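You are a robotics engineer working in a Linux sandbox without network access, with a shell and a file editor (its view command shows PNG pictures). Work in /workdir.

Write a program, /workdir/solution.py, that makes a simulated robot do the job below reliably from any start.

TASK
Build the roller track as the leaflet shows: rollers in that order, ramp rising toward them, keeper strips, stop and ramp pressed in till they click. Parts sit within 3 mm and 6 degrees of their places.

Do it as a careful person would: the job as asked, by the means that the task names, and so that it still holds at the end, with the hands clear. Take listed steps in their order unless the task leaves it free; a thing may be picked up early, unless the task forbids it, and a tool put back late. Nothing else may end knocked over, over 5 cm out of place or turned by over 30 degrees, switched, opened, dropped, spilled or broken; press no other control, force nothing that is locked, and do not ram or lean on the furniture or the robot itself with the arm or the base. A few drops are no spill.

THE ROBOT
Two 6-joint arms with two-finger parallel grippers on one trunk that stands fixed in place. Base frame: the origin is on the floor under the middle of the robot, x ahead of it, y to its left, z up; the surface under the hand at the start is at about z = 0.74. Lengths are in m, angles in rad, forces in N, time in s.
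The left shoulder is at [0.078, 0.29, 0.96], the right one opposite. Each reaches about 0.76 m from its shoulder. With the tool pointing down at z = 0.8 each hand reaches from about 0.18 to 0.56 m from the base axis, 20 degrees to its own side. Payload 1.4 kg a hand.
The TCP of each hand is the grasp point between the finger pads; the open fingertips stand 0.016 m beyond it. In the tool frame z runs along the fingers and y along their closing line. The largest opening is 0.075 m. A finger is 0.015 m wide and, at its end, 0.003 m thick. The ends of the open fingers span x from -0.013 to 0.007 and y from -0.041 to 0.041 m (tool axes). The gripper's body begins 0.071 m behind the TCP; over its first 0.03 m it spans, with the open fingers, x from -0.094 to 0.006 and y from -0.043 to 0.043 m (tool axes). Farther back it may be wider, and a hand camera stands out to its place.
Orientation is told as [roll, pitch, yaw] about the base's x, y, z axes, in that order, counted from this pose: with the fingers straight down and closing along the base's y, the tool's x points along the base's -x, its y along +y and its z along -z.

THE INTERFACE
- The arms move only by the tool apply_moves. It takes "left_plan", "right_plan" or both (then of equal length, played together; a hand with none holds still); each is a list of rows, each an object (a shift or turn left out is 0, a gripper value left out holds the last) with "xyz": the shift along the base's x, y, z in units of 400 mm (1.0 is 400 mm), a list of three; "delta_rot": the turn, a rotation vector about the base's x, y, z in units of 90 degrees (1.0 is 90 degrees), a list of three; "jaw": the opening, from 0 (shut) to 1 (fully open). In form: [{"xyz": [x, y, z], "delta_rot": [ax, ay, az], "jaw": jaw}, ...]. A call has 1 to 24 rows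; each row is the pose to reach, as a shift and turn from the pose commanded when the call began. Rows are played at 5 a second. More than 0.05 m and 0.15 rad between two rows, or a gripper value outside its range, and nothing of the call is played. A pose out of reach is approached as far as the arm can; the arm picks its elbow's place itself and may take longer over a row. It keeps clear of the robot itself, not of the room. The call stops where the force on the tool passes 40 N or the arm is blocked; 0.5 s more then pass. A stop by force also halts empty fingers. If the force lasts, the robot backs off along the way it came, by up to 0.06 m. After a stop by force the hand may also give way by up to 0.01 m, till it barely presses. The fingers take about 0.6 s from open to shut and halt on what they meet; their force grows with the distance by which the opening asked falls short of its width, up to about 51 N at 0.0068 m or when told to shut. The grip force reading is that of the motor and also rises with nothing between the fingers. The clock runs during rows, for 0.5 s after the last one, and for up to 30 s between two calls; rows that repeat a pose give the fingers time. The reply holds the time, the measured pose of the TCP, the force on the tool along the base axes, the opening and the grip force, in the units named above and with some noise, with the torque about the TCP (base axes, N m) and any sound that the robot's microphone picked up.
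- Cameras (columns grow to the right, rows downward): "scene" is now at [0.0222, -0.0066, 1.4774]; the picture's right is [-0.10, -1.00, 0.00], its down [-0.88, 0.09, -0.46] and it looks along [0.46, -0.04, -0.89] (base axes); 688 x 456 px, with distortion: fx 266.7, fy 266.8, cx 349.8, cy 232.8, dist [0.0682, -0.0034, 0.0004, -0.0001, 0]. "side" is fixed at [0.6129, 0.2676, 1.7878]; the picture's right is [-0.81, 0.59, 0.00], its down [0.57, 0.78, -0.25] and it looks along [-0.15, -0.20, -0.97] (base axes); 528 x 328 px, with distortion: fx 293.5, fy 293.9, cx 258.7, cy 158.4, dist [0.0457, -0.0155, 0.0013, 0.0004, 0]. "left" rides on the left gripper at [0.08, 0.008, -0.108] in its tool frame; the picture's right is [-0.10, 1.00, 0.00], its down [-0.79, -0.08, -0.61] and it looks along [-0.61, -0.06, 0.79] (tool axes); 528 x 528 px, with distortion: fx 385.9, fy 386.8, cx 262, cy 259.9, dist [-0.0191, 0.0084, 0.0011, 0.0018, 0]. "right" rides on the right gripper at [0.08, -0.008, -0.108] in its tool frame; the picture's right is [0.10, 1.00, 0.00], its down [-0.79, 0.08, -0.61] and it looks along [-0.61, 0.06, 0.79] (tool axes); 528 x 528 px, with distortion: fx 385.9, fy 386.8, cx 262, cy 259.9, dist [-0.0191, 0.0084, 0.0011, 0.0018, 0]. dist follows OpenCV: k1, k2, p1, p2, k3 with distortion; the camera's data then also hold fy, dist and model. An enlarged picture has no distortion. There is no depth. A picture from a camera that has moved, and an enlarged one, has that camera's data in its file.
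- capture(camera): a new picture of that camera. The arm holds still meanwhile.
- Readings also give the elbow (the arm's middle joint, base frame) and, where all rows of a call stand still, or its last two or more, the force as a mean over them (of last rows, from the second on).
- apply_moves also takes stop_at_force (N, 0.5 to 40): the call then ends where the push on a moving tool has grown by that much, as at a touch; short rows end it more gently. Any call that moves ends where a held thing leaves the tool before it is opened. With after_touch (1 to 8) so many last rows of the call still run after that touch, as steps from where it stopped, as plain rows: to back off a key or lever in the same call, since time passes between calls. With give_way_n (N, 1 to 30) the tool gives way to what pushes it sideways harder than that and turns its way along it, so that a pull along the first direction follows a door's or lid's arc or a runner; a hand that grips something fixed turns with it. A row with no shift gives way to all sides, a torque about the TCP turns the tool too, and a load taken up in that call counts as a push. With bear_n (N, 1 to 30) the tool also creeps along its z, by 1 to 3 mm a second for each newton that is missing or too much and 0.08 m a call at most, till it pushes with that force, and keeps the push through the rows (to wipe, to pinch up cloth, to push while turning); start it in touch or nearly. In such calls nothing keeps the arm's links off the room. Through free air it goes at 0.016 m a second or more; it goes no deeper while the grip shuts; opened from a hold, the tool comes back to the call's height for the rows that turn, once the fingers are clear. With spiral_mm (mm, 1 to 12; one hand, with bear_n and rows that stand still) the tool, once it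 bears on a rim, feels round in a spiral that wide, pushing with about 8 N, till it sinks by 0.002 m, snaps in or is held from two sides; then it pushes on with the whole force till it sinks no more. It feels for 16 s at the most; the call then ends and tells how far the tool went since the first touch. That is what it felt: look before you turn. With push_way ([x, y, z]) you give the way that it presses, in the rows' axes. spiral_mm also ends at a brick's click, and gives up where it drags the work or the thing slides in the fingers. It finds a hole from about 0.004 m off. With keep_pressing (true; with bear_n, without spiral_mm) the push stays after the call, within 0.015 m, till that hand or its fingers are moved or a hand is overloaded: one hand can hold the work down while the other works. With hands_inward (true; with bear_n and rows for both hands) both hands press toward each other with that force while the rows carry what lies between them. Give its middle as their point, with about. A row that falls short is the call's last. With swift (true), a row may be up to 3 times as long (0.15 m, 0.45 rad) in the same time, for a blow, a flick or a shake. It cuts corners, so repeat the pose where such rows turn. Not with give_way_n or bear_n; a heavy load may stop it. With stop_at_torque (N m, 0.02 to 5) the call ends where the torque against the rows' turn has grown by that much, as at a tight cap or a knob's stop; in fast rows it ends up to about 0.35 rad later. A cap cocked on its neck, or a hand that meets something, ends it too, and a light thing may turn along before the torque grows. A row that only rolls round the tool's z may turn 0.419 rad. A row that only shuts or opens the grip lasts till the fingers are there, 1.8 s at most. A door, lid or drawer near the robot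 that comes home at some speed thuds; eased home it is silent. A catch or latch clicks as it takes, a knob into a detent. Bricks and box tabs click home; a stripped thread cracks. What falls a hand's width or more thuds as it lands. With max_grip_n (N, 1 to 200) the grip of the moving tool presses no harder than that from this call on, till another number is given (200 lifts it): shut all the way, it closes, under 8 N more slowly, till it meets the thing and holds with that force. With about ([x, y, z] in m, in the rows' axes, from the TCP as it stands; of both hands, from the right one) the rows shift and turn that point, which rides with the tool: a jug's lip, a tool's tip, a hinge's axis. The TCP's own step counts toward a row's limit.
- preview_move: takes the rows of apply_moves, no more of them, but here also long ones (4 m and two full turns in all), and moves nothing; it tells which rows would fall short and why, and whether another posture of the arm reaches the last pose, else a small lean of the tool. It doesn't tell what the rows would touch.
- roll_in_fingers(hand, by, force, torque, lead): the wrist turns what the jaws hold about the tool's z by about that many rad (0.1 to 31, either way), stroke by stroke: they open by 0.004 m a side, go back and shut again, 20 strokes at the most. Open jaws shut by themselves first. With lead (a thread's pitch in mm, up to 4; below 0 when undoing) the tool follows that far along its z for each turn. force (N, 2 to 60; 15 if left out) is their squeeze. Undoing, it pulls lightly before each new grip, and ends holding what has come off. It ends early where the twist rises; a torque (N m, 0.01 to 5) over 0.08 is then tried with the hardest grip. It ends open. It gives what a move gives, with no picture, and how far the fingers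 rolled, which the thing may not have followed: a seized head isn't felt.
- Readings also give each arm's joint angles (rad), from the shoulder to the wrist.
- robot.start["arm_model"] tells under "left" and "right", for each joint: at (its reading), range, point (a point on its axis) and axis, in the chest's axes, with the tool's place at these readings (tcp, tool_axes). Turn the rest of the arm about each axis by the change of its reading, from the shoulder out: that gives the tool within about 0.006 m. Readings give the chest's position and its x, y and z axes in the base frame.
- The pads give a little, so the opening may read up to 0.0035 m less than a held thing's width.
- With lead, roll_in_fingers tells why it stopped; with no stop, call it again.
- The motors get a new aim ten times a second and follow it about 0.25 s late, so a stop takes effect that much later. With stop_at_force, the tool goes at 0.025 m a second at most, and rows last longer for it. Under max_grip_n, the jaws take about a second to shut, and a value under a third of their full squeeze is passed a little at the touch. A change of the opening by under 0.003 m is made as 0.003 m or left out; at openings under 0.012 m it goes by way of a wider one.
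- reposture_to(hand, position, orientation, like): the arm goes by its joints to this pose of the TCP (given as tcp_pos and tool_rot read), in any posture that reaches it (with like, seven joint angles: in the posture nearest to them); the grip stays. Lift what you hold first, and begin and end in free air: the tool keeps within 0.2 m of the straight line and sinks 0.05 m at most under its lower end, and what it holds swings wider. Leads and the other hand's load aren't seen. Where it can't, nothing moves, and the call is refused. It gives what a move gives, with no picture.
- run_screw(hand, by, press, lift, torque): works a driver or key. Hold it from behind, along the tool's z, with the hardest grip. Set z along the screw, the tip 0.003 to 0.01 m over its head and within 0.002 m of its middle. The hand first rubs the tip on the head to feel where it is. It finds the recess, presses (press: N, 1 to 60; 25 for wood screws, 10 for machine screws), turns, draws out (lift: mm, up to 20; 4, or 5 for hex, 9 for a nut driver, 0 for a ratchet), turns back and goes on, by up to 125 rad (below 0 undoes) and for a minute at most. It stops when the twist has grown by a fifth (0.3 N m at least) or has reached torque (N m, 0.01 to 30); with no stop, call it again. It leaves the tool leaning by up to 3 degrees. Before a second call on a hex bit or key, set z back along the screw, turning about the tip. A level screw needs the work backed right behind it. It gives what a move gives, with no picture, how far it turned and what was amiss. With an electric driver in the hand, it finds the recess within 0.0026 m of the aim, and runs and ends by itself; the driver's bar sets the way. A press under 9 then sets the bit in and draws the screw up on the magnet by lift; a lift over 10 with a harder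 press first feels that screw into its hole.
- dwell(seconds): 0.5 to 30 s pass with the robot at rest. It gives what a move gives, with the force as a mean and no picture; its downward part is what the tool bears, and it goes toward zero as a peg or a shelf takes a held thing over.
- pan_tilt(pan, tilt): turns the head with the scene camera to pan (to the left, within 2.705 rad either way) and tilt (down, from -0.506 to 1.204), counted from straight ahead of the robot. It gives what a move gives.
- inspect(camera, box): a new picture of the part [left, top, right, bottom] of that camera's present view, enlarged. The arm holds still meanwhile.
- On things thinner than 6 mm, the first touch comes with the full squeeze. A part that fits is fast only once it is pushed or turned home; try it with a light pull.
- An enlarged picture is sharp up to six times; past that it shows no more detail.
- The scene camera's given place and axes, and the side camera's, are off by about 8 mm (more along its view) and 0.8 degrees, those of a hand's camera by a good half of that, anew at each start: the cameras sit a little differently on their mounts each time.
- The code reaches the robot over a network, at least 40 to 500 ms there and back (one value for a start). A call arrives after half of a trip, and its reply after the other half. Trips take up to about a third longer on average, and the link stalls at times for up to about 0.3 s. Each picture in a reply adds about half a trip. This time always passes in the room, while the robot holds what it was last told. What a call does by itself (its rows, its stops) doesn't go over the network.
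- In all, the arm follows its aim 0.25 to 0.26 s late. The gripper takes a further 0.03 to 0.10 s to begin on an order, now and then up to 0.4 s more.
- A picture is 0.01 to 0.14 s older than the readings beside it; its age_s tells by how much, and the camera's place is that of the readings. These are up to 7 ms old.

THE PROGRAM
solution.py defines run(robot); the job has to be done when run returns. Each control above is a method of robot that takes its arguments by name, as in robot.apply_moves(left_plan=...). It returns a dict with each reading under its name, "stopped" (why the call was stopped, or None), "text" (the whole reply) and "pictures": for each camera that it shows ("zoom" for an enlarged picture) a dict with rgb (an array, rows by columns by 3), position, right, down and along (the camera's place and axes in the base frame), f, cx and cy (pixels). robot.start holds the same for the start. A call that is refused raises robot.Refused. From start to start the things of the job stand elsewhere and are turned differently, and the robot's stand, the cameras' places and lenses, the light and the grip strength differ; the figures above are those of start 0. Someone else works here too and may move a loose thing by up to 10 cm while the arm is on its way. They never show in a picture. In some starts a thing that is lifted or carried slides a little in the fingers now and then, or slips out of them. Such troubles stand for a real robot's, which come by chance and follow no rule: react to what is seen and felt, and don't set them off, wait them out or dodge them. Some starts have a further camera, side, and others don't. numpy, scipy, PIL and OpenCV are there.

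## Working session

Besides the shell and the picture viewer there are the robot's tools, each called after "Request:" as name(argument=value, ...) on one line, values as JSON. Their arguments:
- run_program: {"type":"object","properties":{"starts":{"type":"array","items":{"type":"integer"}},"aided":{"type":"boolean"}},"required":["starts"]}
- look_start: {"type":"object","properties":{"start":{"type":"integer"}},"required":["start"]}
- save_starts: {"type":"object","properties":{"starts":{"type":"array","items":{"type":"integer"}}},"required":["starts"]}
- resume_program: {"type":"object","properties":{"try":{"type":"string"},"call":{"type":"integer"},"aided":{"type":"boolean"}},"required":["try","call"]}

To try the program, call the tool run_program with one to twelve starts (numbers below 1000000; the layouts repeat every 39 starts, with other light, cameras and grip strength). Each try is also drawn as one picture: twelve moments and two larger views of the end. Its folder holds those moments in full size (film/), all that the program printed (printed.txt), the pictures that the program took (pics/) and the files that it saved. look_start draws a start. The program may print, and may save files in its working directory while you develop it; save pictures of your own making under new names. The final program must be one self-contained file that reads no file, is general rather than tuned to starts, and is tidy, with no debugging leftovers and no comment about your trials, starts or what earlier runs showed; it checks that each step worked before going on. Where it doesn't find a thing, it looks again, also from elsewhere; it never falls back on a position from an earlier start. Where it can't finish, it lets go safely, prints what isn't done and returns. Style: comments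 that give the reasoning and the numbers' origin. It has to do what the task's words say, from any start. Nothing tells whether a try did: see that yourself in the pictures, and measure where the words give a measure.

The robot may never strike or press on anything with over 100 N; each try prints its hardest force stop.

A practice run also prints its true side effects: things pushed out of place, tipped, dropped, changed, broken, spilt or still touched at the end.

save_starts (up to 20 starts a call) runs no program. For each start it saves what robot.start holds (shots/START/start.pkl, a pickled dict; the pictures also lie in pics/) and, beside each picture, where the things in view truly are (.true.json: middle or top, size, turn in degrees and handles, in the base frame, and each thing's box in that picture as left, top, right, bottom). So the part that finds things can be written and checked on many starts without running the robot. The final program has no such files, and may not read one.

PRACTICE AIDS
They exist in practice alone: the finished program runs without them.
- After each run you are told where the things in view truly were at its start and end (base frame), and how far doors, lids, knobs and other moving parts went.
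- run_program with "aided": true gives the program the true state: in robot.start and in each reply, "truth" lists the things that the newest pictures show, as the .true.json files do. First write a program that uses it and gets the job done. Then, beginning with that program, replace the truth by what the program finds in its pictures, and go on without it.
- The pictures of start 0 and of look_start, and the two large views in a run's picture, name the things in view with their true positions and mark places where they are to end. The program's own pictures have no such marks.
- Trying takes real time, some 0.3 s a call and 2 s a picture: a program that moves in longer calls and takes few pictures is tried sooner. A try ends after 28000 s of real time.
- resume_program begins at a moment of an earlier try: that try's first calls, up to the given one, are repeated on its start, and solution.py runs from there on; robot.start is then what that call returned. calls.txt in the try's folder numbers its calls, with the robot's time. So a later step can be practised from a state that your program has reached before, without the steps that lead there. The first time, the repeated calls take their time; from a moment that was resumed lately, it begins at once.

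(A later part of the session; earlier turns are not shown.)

Request:
run_program(starts=[7,9,12,21,23,33,34,35,36,38], aided=true)

```text
start 7: the program ran to its end; ended at 2482 s after 1143 calls; force stops 0; side effects: none; picture: runs/041_start7/film.png
truly, at the start (base frame, m): track channel middle [0.5, 0.077, 0.756], turned -91.0 degrees; plain roller middle [0.406, 0.385, 0.763], turned 0.0 degrees; brake roller middle [0.472, -0.285, 0.763], turned 0.0 degrees; plain roller middle [0.537, 0.385, 0.763], turned 0.0 degrees; plain roller middle [0.604, 0.385, 0.763], turned 0.0 degrees; brake roller middle [0.603, -0.285, 0.763], turned 0.0 degrees; plain roller middle [0.537, -0.285, 0.763], turned 0.0 degrees; plain roller middle [0.405, -0.285, 0.763], turned 0.0 degrees; entry roller middle [0.471, 0.385, 0.763], turned 0.0 degrees; keeper strip middle [0.71, 0.081, 0.745], turned -103.0 degrees; keeper strip middle [0.639, 0.185, 0.763], turned -90.0 degrees; keeper strip middle [0.695, -0.297, 0.745], turned 77.0 degrees; keeper strip middle [0.639, -0.085, 0.763], turned -90.0 degrees; carton stop middle [0.504, -0.376, 0.751], turned 29.0 degrees; entry ramp middle [0.386, 0.257, 0.755], turned 57.0 degrees
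truly, at the end (base frame, m): track channel middle [0.5, 0.077, 0.756], turned -91.0 degrees; plain roller middle [0.501, 0.155, 0.765], turned -91.0 degrees; brake roller middle [0.499, 0.051, 0.765], turned 89.0 degrees; plain roller middle [0.5, 0.103, 0.765], turned -91.0 degrees; plain roller middle [0.503, 0.259, 0.765], turned -91.0 degrees; brake roller middle [0.502, 0.207, 0.765], turned 89.0 degrees; plain roller middle [0.497, -0.054, 0.765], turned 89.0 degrees; plain roller middle [0.498, -0.001, 0.765], turned 88.0 degrees; entry roller middle [0.496, -0.105, 0.765], turned -91.0 degrees; keeper strip middle [0.526, -0.028, 0.762], turned 89.0 degrees; keeper strip middle [0.53, 0.18, 0.762], turned -91.0 degrees; keeper strip middle [0.474, 0.181, 0.762], turned -91.0 degrees; keeper strip middle [0.47, -0.026, 0.762], turned -91.0 degrees; carton stop middle [0.504, 0.302, 0.778], turned -91.0 degrees; entry ramp middle [0.495, -0.145, 0.764], turned -91.0 degrees
The roller track is built.
troubles 5 real 1910 cpu 290

start 9: the program ran to its end; ended at 1703 s after 854 calls; force stops 0; side effects: none; picture: runs/041_start9/film.png
truly, at the start (base frame, m): track channel middle [0.502, -0.183, 0.756], turned 92.0 degrees; plain roller middle [0.406, 0.185, 0.763], turned 0.0 degrees; brake roller middle [0.472, -0.485, 0.763], turned 0.0 degrees; plain roller middle [0.537, 0.185, 0.763], turned 0.0 degrees; plain roller middle [0.604, 0.185, 0.763], turned 0.0 degrees; brake roller middle [0.603, -0.485, 0.763], turned 0.0 degrees; plain roller middle [0.537, -0.485, 0.763], turned 0.0 degrees; plain roller middle [0.405, -0.485, 0.763], turned 0.0 degrees; entry roller middle [0.471, 0.185, 0.763], turned 0.0 degrees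; keeper strip middle [0.375, -0.093, 0.745], turned -125.0 degrees; keeper strip middle [0.524, 0.122, 0.745], turned -4.0 degrees; keeper strip middle [0.591, -0.285, 0.763], turned -90.0 degrees; keeper strip middle [0.714, -0.377, 0.745], turned -81.0 degrees; carton stop middle [0.307, -0.472, 0.751], turned -54.0 degrees; entry ramp middle [0.442, 0.277, 0.755], turned 114.0 degrees
truly, at the end (base frame, m): track channel middle [0.502, -0.183, 0.756], turned 92.0 degrees; plain roller middle [0.506, -0.364, 0.765], turned 92.0 degrees; brake roller middle [0.505, -0.312, 0.765], turned 92.0 degrees; plain roller middle [0.498, -0.053, 0.765], turned -87.0 degrees; plain roller middle [0.499, -0.105, 0.765], turned -89.0 degrees; brake roller middle [0.5, -0.157, 0.765], turned 91.0 degrees; plain roller middle [0.502, -0.209, 0.765], turned 92.0 degrees; plain roller middle [0.504, -0.261, 0.765], turned 92.0 degrees; entry roller middle [0.496, -0.001, 0.765], turned -88.0 degrees; keeper strip middle [0.471, -0.08, 0.762], turned -89.0 degrees; keeper strip middle [0.532, -0.286, 0.762], turned 92.0 degrees; keeper strip middle [0.476, -0.287, 0.762], turned -88.0 degrees; keeper strip middle [0.527, -0.078, 0.762], turned 92.0 degrees; carton stop middle [0.508, -0.408, 0.778], turned 91.0 degrees; entry ramp middle [0.495, 0.039, 0.764], turned 92.0 degrees
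The roller track is built.
troubles 0 real 1433 cpu 184

start 12: the program ran to its end; ended at 2069 s after 961 calls; force stops 0; side effects: none; picture: runs/041_start12/film.png
truly, at the start (base frame, m): track channel middle [0.503, 0.041, 0.756], turned 87.0 degrees; plain roller middle [0.406, 0.385, 0.763], turned 0.0 degrees; brake roller middle [0.472, -0.285, 0.763], turned 0.0 degrees; plain roller middle [0.537, 0.385, 0.763], turned 0.0 degrees; plain roller middle [0.604, 0.385, 0.763], turned 0.0 degrees; brake roller middle [0.603, -0.285, 0.763], turned 0.0 degrees; plain roller middle [0.537, -0.285, 0.763], turned 0.0 degrees; plain roller middle [0.405, -0.285, 0.763], turned 0.0 degrees; entry roller middle [0.471, 0.385, 0.763], turned 0.0 degrees; keeper strip middle [0.591, 0.185, 0.763], turned -90.0 degrees; keeper strip middle [0.639, 0.185, 0.763], turned -90.0 degrees; keeper strip middle [0.593, -0.052, 0.764], turned -84.0 degrees; keeper strip middle [0.358, -0.089, 0.745], turned -79.0 degrees; carton stop middle [0.698, -0.011, 0.751], turned 25.0 degrees; entry ramp middle [0.373, 0.074, 0.755], turned 50.0 degrees
truly, at the end (base frame, m): track channel middle [0.501, 0.041, 0.756], turned 87.0 degrees; plain roller middle [0.505, 0.118, 0.765], turned -93.0 degrees; brake roller middle [0.493, -0.089, 0.765], turned 87.0 degrees; plain roller middle [0.508, 0.171, 0.765], turned 87.0 degrees; plain roller middle [0.499, 0.015, 0.765], turned -93.0 degrees; brake roller middle [0.502, 0.067, 0.765], turned 87.0 degrees; plain roller middle [0.496, -0.037, 0.765], turned 87.0 degrees; plain roller middle [0.49, -0.141, 0.765], turned 87.0 degrees; entry roller middle [0.511, 0.222, 0.765], turned 87.0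 degrees; keeper strip middle [0.535, 0.143, 0.762], turned -93.0 degrees; keeper strip middle [0.479, 0.146, 0.762], turned -93.0 degrees; keeper strip middle [0.523, -0.064, 0.762], turned -93.0 degrees; keeper strip middle [0.467, -0.061, 0.762], turned 87.0 degrees; carton stop middle [0.488, -0.184, 0.778], turned -93.0 degrees; entry ramp middle [0.514, 0.262, 0.764], turned 86.0 degrees
The roller track is built.
troubles 3 real 1644 cpu 212

start 21: the program ran to its end; ended at 1549 s after 808 calls; force stops 0; side effects: none; picture: runs/041_start21/film.png
truly, at the start (base frame, m): track channel middle [0.39, -0.081, 0.756], turned -91.0 degrees; plain roller middle [0.306, 0.285, 0.763], turned 0.0 degrees; brake roller middle [0.372, -0.385, 0.763], turned 0.0 degrees; plain roller middle [0.437, 0.285, 0.763], turned 0.0 degrees; plain roller middle [0.504, 0.285, 0.763], turned 0.0 degrees; brake roller middle [0.503, -0.385, 0.763], turned 0.0 degrees; plain roller middle [0.437, -0.385, 0.763], turned 0.0 degrees; plain roller middle [0.305, -0.385, 0.763], turned 0.0 degrees; entry roller middle [0.371, 0.285, 0.763], turned 0.0 degrees; keeper strip middle [0.453, 0.124, 0.745], turned 90.0 degrees; keeper strip middle [0.601, 0.049, 0.745], turned 95.0 degrees; keeper strip middle [0.222, -0.253, 0.745], turned -93.0 degrees; keeper strip middle [0.568, -0.113, 0.747], turned 115.0 degrees; carton stop middle [0.28, -0.084, 0.751], turned -25.0 degrees; entry ramp middle [0.615, 0.224, 0.755], turned 84.0 degrees
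truly, at the end (base frame, m): track channel middle [0.39, -0.081, 0.756], turned -90.0 degrees; plain roller middle [0.39, -0.054, 0.765], turned -90.0 degrees; brake roller middle [0.39, -0.107, 0.765], turned 89.0 degrees; plain roller middle [0.392, 0.102, 0.765], turned -90.0 degrees; plain roller middle [0.391, -0.003, 0.765], turned -91.0 degrees; brake roller middle [0.391, 0.05, 0.765], turned 89.0 degrees; plain roller middle [0.39, -0.159, 0.765], turned 89.0 degrees; plain roller middle [0.389, -0.211, 0.765], turned -90.0 degrees; entry roller middle [0.389, -0.263, 0.765], turned -91.0 degrees; keeper strip middle [0.361, -0.184, 0.762], turned -90.0 degrees; keeper strip middle [0.417, -0.185, 0.762], turned 89.0 degrees; keeper strip middle [0.419, 0.023, 0.762], turned -90.0 degrees; keeper strip middle [0.363, 0.023, 0.762], turned 90.0 degrees; carton stop middle [0.392, 0.144, 0.778], turned -90.0 degrees; entry ramp middle [0.388, -0.303, 0.764], turned -91.0 degrees
The roller track is built.
troubles 0 real 1393 cpu 179

start 23: the program ran to its end; ended at 2142 s after 1002 calls; force stops 0; side effects: none; picture: runs/041_start23/film.png
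truly, at the start (base frame, m): track channel middle [0.464, 0.021, 0.756], turned -93.0 degrees; plain roller middle [0.406, 0.335, 0.763], turned 0.0 degrees; brake roller middle [0.472, -0.335, 0.763], turned 0.0 degrees; plain roller middle [0.537, 0.335, 0.763], turned 0.0 degrees; plain roller middle [0.604, 0.335, 0.763], turned 0.0 degrees; brake roller middle [0.603, -0.335, 0.763], turned 0.0 degrees; plain roller middle [0.537, -0.335, 0.763], turned 0.0 degrees; plain roller middle [0.405, -0.335, 0.763], turned 0.0 degrees; entry roller middle [0.471, 0.335, 0.763], turned 0.0 degrees; keeper strip middle [0.331, 0.301, 0.745], turned -82.0 degrees; keeper strip middle [0.685, 0.212, 0.747], turned 76.0 degrees; keeper strip middle [0.68, -0.074, 0.746], turned -80.0 degrees; keeper strip middle [0.583, -0.174, 0.763], turned -110.0 degrees; carton stop middle [0.345, -0.164, 0.751], turned -156.0 degrees; entry ramp middle [0.366, -0.07, 0.755], turned -108.0 degrees
truly, at the end (base frame, m): track channel middle [0.464, 0.021, 0.756], turned -93.0 degrees; plain roller middle [0.473, 0.203, 0.765], turned -93.0 degrees; brake roller middle [0.463, -0.005, 0.765], turned 87.0 degrees; plain roller middle [0.466, 0.047, 0.765], turned -93.0 degrees; plain roller middle [0.468, 0.099, 0.765], turned -93.0 degrees; brake roller middle [0.47, 0.151, 0.765], turned 87.0 degrees; plain roller middle [0.46, -0.057, 0.765], turned 87.0 degrees; plain roller middle [0.458, -0.109, 0.765], turned 87.0 degrees; entry roller middle [0.455, -0.161, 0.765], turned -93.0 degrees; keeper strip middle [0.487, -0.084, 0.762], turned 87.0 degrees; keeper strip middle [0.441, 0.126, 0.762], turned 87.0 degrees; keeper strip middle [0.497, 0.123, 0.762], turned 87.0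 degrees; keeper strip middle [0.431, -0.081, 0.762], turned -93.0 degrees; carton stop middle [0.475, 0.246, 0.778], turned -93.0 degrees; entry ramp middle [0.453, -0.201, 0.764], turned -93.0 degrees
The roller track is built.
troubles 1 real 1800 cpu 307

start 33: the program ran to its end; ended at 1567 s after 813 calls; force stops 0; side effects: none; picture: runs/041_start33/film.png
truly, at the start (base frame, m): track channel middle [0.372, -0.066, 0.756], turned -91.0 degrees; plain roller middle [0.306, 0.285, 0.763], turned 0.0 degrees; brake roller middle [0.372, -0.385, 0.763], turned 0.0 degrees; plain roller middle [0.437, 0.285, 0.763], turned 0.0 degrees; plain roller middle [0.504, 0.285, 0.763], turned 0.0 degrees; brake roller middle [0.503, -0.385, 0.763], turned 0.0 degrees; plain roller middle [0.437, -0.385, 0.763], turned 0.0 degrees; plain roller middle [0.305, -0.385, 0.763], turned 0.0 degrees; entry roller middle [0.371, 0.285, 0.763], turned 0.0 degrees; keeper strip middle [0.643, 0.081, 0.745], turned -89.0 degrees; keeper strip middle [0.46, 0.034, 0.747], turned -94.0 degrees; keeper strip middle [0.536, -0.207, 0.749], turned -9.0 degrees; keeper strip middle [0.239, -0.105, 0.745], turned -94.0 degrees; carton stop middle [0.367, -0.491, 0.751], turned -165.0 degrees; entry ramp middle [0.24, 0.37, 0.755], turned 158.0 degrees
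truly, at the end (base frame, m): track channel middle [0.371, -0.066, 0.756], turned -91.0 degrees; plain roller middle [0.373, 0.116, 0.765], turned -91.0 degrees; brake roller middle [0.37, -0.092, 0.765], turned 89.0 degrees; plain roller middle [0.372, 0.011, 0.765], turned -90.0 degrees; plain roller middle [0.371, -0.041, 0.765], turned -91.0 degrees; brake roller middle [0.372, 0.064, 0.765], turned 89.0 degrees; plain roller middle [0.37, -0.144, 0.765], turned 89.0 degrees; plain roller middle [0.369, -0.197, 0.765], turned 90.0 degrees; entry roller middle [0.368, -0.248, 0.765], turned -91.0 degrees; keeper strip middle [0.4, 0.037, 0.762], turned 89.0 degrees; keeper strip middle [0.342, -0.17, 0.762], turned -91.0 degrees; keeper strip middle [0.344, 0.038, 0.762], turned 89.0 degrees; keeper strip middle [0.398, -0.17, 0.762], turned -91.0 degrees; carton stop middle [0.373, 0.159, 0.778], turned -91.0 degrees; entry ramp middle [0.368, -0.288, 0.764], turned -91.0 degrees
The roller track is built.
troubles 0 real 1368 cpu 191

start 34: the program ran to its end; ended at 5025 s after 2353 calls; force stops 0; side effects: rt keeper2 on the floor; picture: runs/041_start34/film.png
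truly, at the start (base frame, m): track channel middle [0.516, -0.056, 0.756], turned -89.0 degrees; plain roller middle [0.406, 0.285, 0.763], turned 0.0 degrees; brake roller middle [0.472, -0.385, 0.763], turned 0.0 degrees; plain roller middle [0.537, 0.285, 0.763], turned 0.0 degrees; plain roller middle [0.604, 0.285, 0.763], turned 0.0 degrees; brake roller middle [0.603, -0.385, 0.763], turned 0.0 degrees; plain roller middle [0.537, -0.385, 0.763], turned 0.0 degrees; plain roller middle [0.405, -0.385, 0.763], turned 0.0 degrees; entry roller middle [0.471, 0.285, 0.763], turned 0.0 degrees; keeper strip middle [0.375, 0.083, 0.745], turned -37.0 degrees; keeper strip middle [0.691, 0.073, 0.745], turned 86.0 degrees; keeper strip middle [0.719, -0.215, 0.745], turned -82.0 degrees; keeper strip middle [0.503, -0.518, 0.745], turned -150.0 degrees; carton stop middle [0.396, -0.259, 0.751], turned 12.0 degrees; entry ramp middle [0.396, -0.093, 0.755], turned 162.0 degrees
truly, at the end (base frame, m): track channel middle [0.524, -0.054, 0.756], turned -88.0 degrees; plain roller middle [0.518, 0.127, 0.765], turned -88.0 degrees; brake roller middle [0.524, -0.08, 0.765], turned 92.0 degrees; plain roller middle [0.523, -0.028, 0.765], turned -88.0 degrees; plain roller middle [0.521, 0.024, 0.765], turned -88.0 degrees; brake roller middle [0.52, 0.076, 0.765], turned 92.0 degrees; plain roller middle [0.527, -0.184, 0.765], turned -89.0 degrees; plain roller middle [0.526, -0.132, 0.765], turned 92.0 degrees; entry roller middle [0.529, -0.236, 0.765], turned -89.0 degrees; keeper strip middle [0.499, -0.159, 0.762], turned -88.0 degrees; keeper strip middle [0.454, 0.357, 0.005], turned 90.0 degrees; keeper strip middle [0.555, -0.157, 0.762], turned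 -88.0 degrees; keeper strip middle [0.493, 0.049, 0.762], turned 92.0 degrees; carton stop middle [0.396, -0.259, 0.751], turned 12.0 degrees; entry ramp middle [0.396, -0.093, 0.755], turned 162.0 degrees
Gave up: a part is missing
Not done: keeper strip, stop, ramp
troubles 31 real 3125 cpu 656

start 35: the program ran to its end; ended at 1749 s after 925 calls; force stops 2, the hardest at 40 N; side effects: none; picture: runs/041_start35/film.png
truly, at the start (base frame, m): track channel middle [0.438, -0.11, 0.756], turned -98.0 degrees; plain roller middle [0.356, 0.185, 0.763], turned 0.0 degrees; brake roller middle [0.422, -0.485, 0.763], turned 0.0 degrees; plain roller middle [0.487, 0.185, 0.763], turned 0.0 degrees; plain roller middle [0.554, 0.185, 0.763], turned 0.0 degrees; brake roller middle [0.553, -0.485, 0.763], turned 0.0 degrees; plain roller middle [0.487, -0.485, 0.763], turned 0.0 degrees; plain roller middle [0.355, -0.485, 0.763], turned 0.0 degrees; entry roller middle [0.421, 0.185, 0.763], turned 0.0 degrees; keeper strip middle [0.541, -0.015, 0.763], turned -90.0 degrees; keeper strip middle [0.667, 0.1, 0.745], turned -93.0 degrees; keeper strip middle [0.303, -0.141, 0.745], turned 98.0 degrees; keeper strip middle [0.629, -0.333, 0.747], turned 94.0 degrees; carton stop middle [0.629, -0.149, 0.751], turned -179.0 degrees; entry ramp middle [0.298, 0.062, 0.755], turned 25.0 degrees
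truly, at the end (base frame, m): track channel middle [0.439, -0.11, 0.756], turned -97.0 degrees; plain roller middle [0.463, 0.071, 0.765], turned -97.0 degrees; brake roller middle [0.436, -0.135, 0.765], turned 83.0 degrees; plain roller middle [0.449, -0.033, 0.765], turned -97.0 degrees; plain roller middle [0.443, -0.084, 0.765], turned -98.0 degrees; brake roller middle [0.456, 0.019, 0.765], turned 83.0 degrees; plain roller middle [0.422, -0.238, 0.765], turned -98.0 degrees; plain roller middle [0.429, -0.187, 0.765], turned 83.0 degrees; entry roller middle [0.416, -0.29, 0.765], turned -97.0 degrees; keeper strip middle [0.453, -0.216, 0.762], turned -97.0 degrees; keeper strip middle [0.425, -0.003, 0.762], turned 82.0 degrees; keeper strip middle [0.398, -0.209, 0.762], turned -98.0 degrees; keeper strip middle [0.48, -0.011, 0.762], turned -97.0 degrees; carton stop middle [0.468, 0.113, 0.778], turned -98.0 degrees; entry ramp middle [0.41, -0.33, 0.764], turned -98.0 degrees
The roller track is built.
troubles 5 real 1580 cpu 209

start 36: the program ran to its end; ended at 2020 s after 1086 calls; force stops 0; side effects: none; picture: runs/041_start36/film.png
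truly, at the start (base frame, m): track channel middle [0.494, -0.15, 0.756], turned -90.0 degrees; plain roller middle [0.406, 0.185, 0.763], turned 0.0 degrees; brake roller middle [0.472, -0.485, 0.763], turned 0.0 degrees; plain roller middle [0.537, 0.185, 0.763], turned 0.0 degrees; plain roller middle [0.604, 0.185, 0.763], turned 0.0 degrees; brake roller middle [0.603, -0.485, 0.763], turned 0.0 degrees; plain roller middle [0.537, -0.485, 0.763], turned 0.0 degrees; plain roller middle [0.405, -0.485, 0.763], turned 0.0 degrees; entry roller middle [0.471, 0.185, 0.763], turned 0.0 degrees; keeper strip middle [0.488, 0.126, 0.745], turned 180.0 degrees; keeper strip middle [0.649, -0.002, 0.749], turned -173.0 degrees; keeper strip middle [0.735, -0.189, 0.745], turned -86.0 degrees; keeper strip middle [0.366, -0.28, 0.745], turned 72.0 degrees; carton stop middle [0.374, -0.575, 0.751], turned 59.0 degrees; entry ramp middle [0.421, 0.308, 0.755], turned 36.0 degrees
truly, at the end (base frame, m): track channel middle [0.493, -0.15, 0.756], turned -90.0 degrees; plain roller middle [0.493, -0.28, 0.765], turned -90.0 degrees; brake roller middle [0.493, -0.176, 0.765], turned -90.0 degrees; plain roller middle [0.492, 0.031, 0.765], turned -89.0 degrees; plain roller middle [0.493, -0.073, 0.765], turned -90.0 degrees; brake roller middle [0.492, -0.021, 0.765], turned 90.0 degrees; plain roller middle [0.492, -0.228, 0.765], turned -91.0 degrees; plain roller middle [0.493, -0.125, 0.765], turned 90.0 degrees; entry roller middle [0.493, -0.332, 0.765], turned -90.0 degrees; keeper strip middle [0.465, -0.254, 0.762], turned 90.0 degrees; keeper strip middle [0.521, -0.254, 0.762], turned -90.0 degrees; keeper strip middle [0.521, -0.047, 0.762], turned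 -90.0 degrees; keeper strip middle [0.465, -0.047, 0.762], turned 90.0 degrees; carton stop middle [0.493, 0.075, 0.778], turned -90.0 degrees; entry ramp middle [0.493, -0.372, 0.764], turned -90.0 degrees
The roller track is built.
troubles 4 real 1747 cpu 249

start 38: the program ran to its end; ended at 1647 s after 878 calls; force stops 0; side effects: none; picture: runs/041_start38/film.png
truly, at the start (base frame, m): track channel middle [0.401, -0.156, 0.756], turned -99.0 degrees; plain roller middle [0.356, 0.185, 0.763], turned 0.0 degrees; brake roller middle [0.422, -0.485, 0.763], turned 0.0 degrees; plain roller middle [0.487, 0.185, 0.763], turned 0.0 degrees; plain roller middle [0.554, 0.185, 0.763], turned 0.0 degrees; brake roller middle [0.553, -0.485, 0.763], turned 0.0 degrees; plain roller middle [0.487, -0.485, 0.763], turned 0.0 degrees; plain roller middle [0.355, -0.485, 0.763], turned 0.0 degrees; entry roller middle [0.421, 0.185, 0.763], turned 0.0 degrees; keeper strip middle [0.463, 0.267, 0.745], turned 172.0 degrees; keeper strip middle [0.619, 0.101, 0.745], turned -9.0 degrees; keeper strip middle [0.646, -0.393, 0.745], turned 88.0 degrees; keeper strip middle [0.588, -0.285, 0.763], turned -90.0 degrees; carton stop middle [0.666, -0.169, 0.751], turned -176.0 degrees; entry ramp middle [0.659, -0.012, 0.755], turned 119.0 degrees
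truly, at the end (base frame, m): track channel middle [0.401, -0.156, 0.756], turned -99.0 degrees; plain roller middle [0.429, 0.024, 0.765], turned -99.0 degrees; brake roller middle [0.421, -0.027, 0.765], turned 80.0 degrees; plain roller middle [0.405, -0.13, 0.765], turned -99.0 degrees; plain roller middle [0.413, -0.079, 0.765], turned -99.0 degrees; brake roller middle [0.397, -0.181, 0.765], turned 81.0 degrees; plain roller middle [0.381, -0.284, 0.765], turned -99.0 degrees; plain roller middle [0.389, -0.233, 0.765], turned 81.0 degrees; entry roller middle [0.373, -0.336, 0.765], turned -99.0 degrees; keeper strip middle [0.445, -0.058, 0.762], turned 81.0 degrees; keeper strip middle [0.389, -0.049, 0.762], turned 81.0 degrees; keeper strip middle [0.358, -0.254, 0.762], turned -99.0 degrees; keeper strip middle [0.413, -0.263, 0.762], turned -99.0 degrees; carton stop middle [0.436, 0.067, 0.778], turned 81.0 degrees; entry ramp middle [0.367, -0.375, 0.764], turned -99.0 degrees
The roller track is built.
troubles 0 real 1400 cpu 189
```

```bash
cd /workdir; ls; ls src dev; wc -l src/*
```

```text
dev
pics
runs
shots
solution.py
src
start0
dev:
at.py
base0.py
build.sh
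cal.pkl
ch.pkl
ctx.sh
dbg.py
e1.py
e2.py
e3.py
e4.py
e5.py
ef.py
errmodel.py
f_bench.py
f_finger.py
f_parts.py
f_rack.py
fitdim.py
grasps.py
kin0.py
layouts.py
lib.py
mont.py
multi.py
offline.py
old
picks.py
res.sh
show.py
sinks.py
strips.py
sub.py
sum.sh
summ.py
t.py
t_body.py
t_body2.py
t_body3.py
t_cream.py
t_drop.py
t_dropped.py
t_dropped2.py
t_fallen.py
t_fallen2.py
t_fp.py
t_held.py
t_job.py
t_lay.py
t_meet.py
t_meet2.py
t_meet3.py
t_paint.py
t_paint2.py
t_pick.py
t_plan.py
t_rollers.py
t_sleek.py
t_stop.py
t_survey.py
t_views.py
walls.py
walls2.py
x_1.py
x_10.py
x_2.py
x_3.py
x_4.py
x_5.py
x_6.py
x_7.py
x_8.py
x_9.py
x_cal.py
x_drop0.py
x_inject.py
x_res.py
x_run.py

src:
10_geom.py
15_arm.py
20_shape.py
25_parts.py
30_vision.py
40_things.py
45_survey.py
50_terrain.py
55_arm.py
60_calibration.py
62_grasps.py
65_plan.py
70_bench.py
75_sight.py
80_work.py
90_job.py
   112 src/10_geom.py
    89 src/15_arm.py
   101 src/20_shape.py
   135 src/25_parts.py
   268 src/30_vision.py
   179 src/40_things.py
   323 src/45_survey.py
    95 src/50_terrain.py
   288 src/55_arm.py
    97 src/60_calibration.py
   124 src/62_grasps.py
   309 src/65_plan.py
   225 src/70_bench.py
   161 src/75_sight.py
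   383 src/80_work.py
   168 src/90_job.py
  3057 total
```

```bash
cd /workdir; grep -n TROUBLE runs/041_start34/notes.txt | head -50; for s in 7 35 36 12 23; do echo == $s; grep -E '^(TROUBLE|INJECT)' runs/041_start$s/notes.txt; done
```

```text
138:TROUBLE stopped in row 11 (right hand): the held thing left the tool; the commanded pose is now the measured one
283:TROUBLE the white roller is not in its seat
458:TROUBLE no way to take the keeper strip
572:TROUBLE the keeper strip doesn't click
621:TROUBLE the fingers met something beside the keeper strip
715:TROUBLE stopped in row 15 (right hand): the held thing left the tool; the commanded pose is now the measured one
745:TROUBLE a part is missing
773:TROUBLE a part is missing
801:TROUBLE a part is missing
829:TROUBLE a part is missing
857:TROUBLE a part is missing
885:TROUBLE a part is missing
913:TROUBLE a part is missing
941:TROUBLE a part is missing
969:TROUBLE a part is missing
997:TROUBLE a part is missing
1025:TROUBLE a part is missing
1053:TROUBLE a part is missing
1081:TROUBLE a part is missing
1109:TROUBLE a part is missing
1137:TROUBLE a part is missing
1165:TROUBLE a part is missing
1193:TROUBLE a part is missing
1221:TROUBLE a part is missing
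1249:TROUBLE a part is missing
1277:TROUBLE a part is missing
1305:TROUBLE a part is missing
1333:TROUBLE a part is missing
1361:TROUBLE a part is missing
1389:TROUBLE a part is missing
1417:TROUBLE a part is missing
== 7
TROUBLE the hand doesn't get to its place
TROUBLE the hand doesn't get to its place
TROUBLE the hand doesn't get to its place
TROUBLE the hand doesn't get to its place
TROUBLE the stop is not where it was
== 35
TROUBLE stopped in row 1 (right hand): the force on the tool passed its limit at 40 N (the readings are from after the stop); the commanded pose is now the measured one
TROUBLE the hand doesn't get to its place
TROUBLE a pose is out of reach
TROUBLE a pose is out of reach
TROUBLE stopped in row 10 (right hand): the force on the tool passed its limit at 40 N (the readings are from after the stop); the commanded pose is now the measured one
== 36
TROUBLE the keeper strip doesn't show to the other hand
TROUBLE the fingers missed the keeper strip
TROUBLE the hand doesn't get to its place
TROUBLE the hand doesn't get to its place
== 12
TROUBLE the white roller is not in its seat
TROUBLE the keeper strip doesn't click
TROUBLE no way on for the stop
== 23
TROUBLE no way on for the keeper strip
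```

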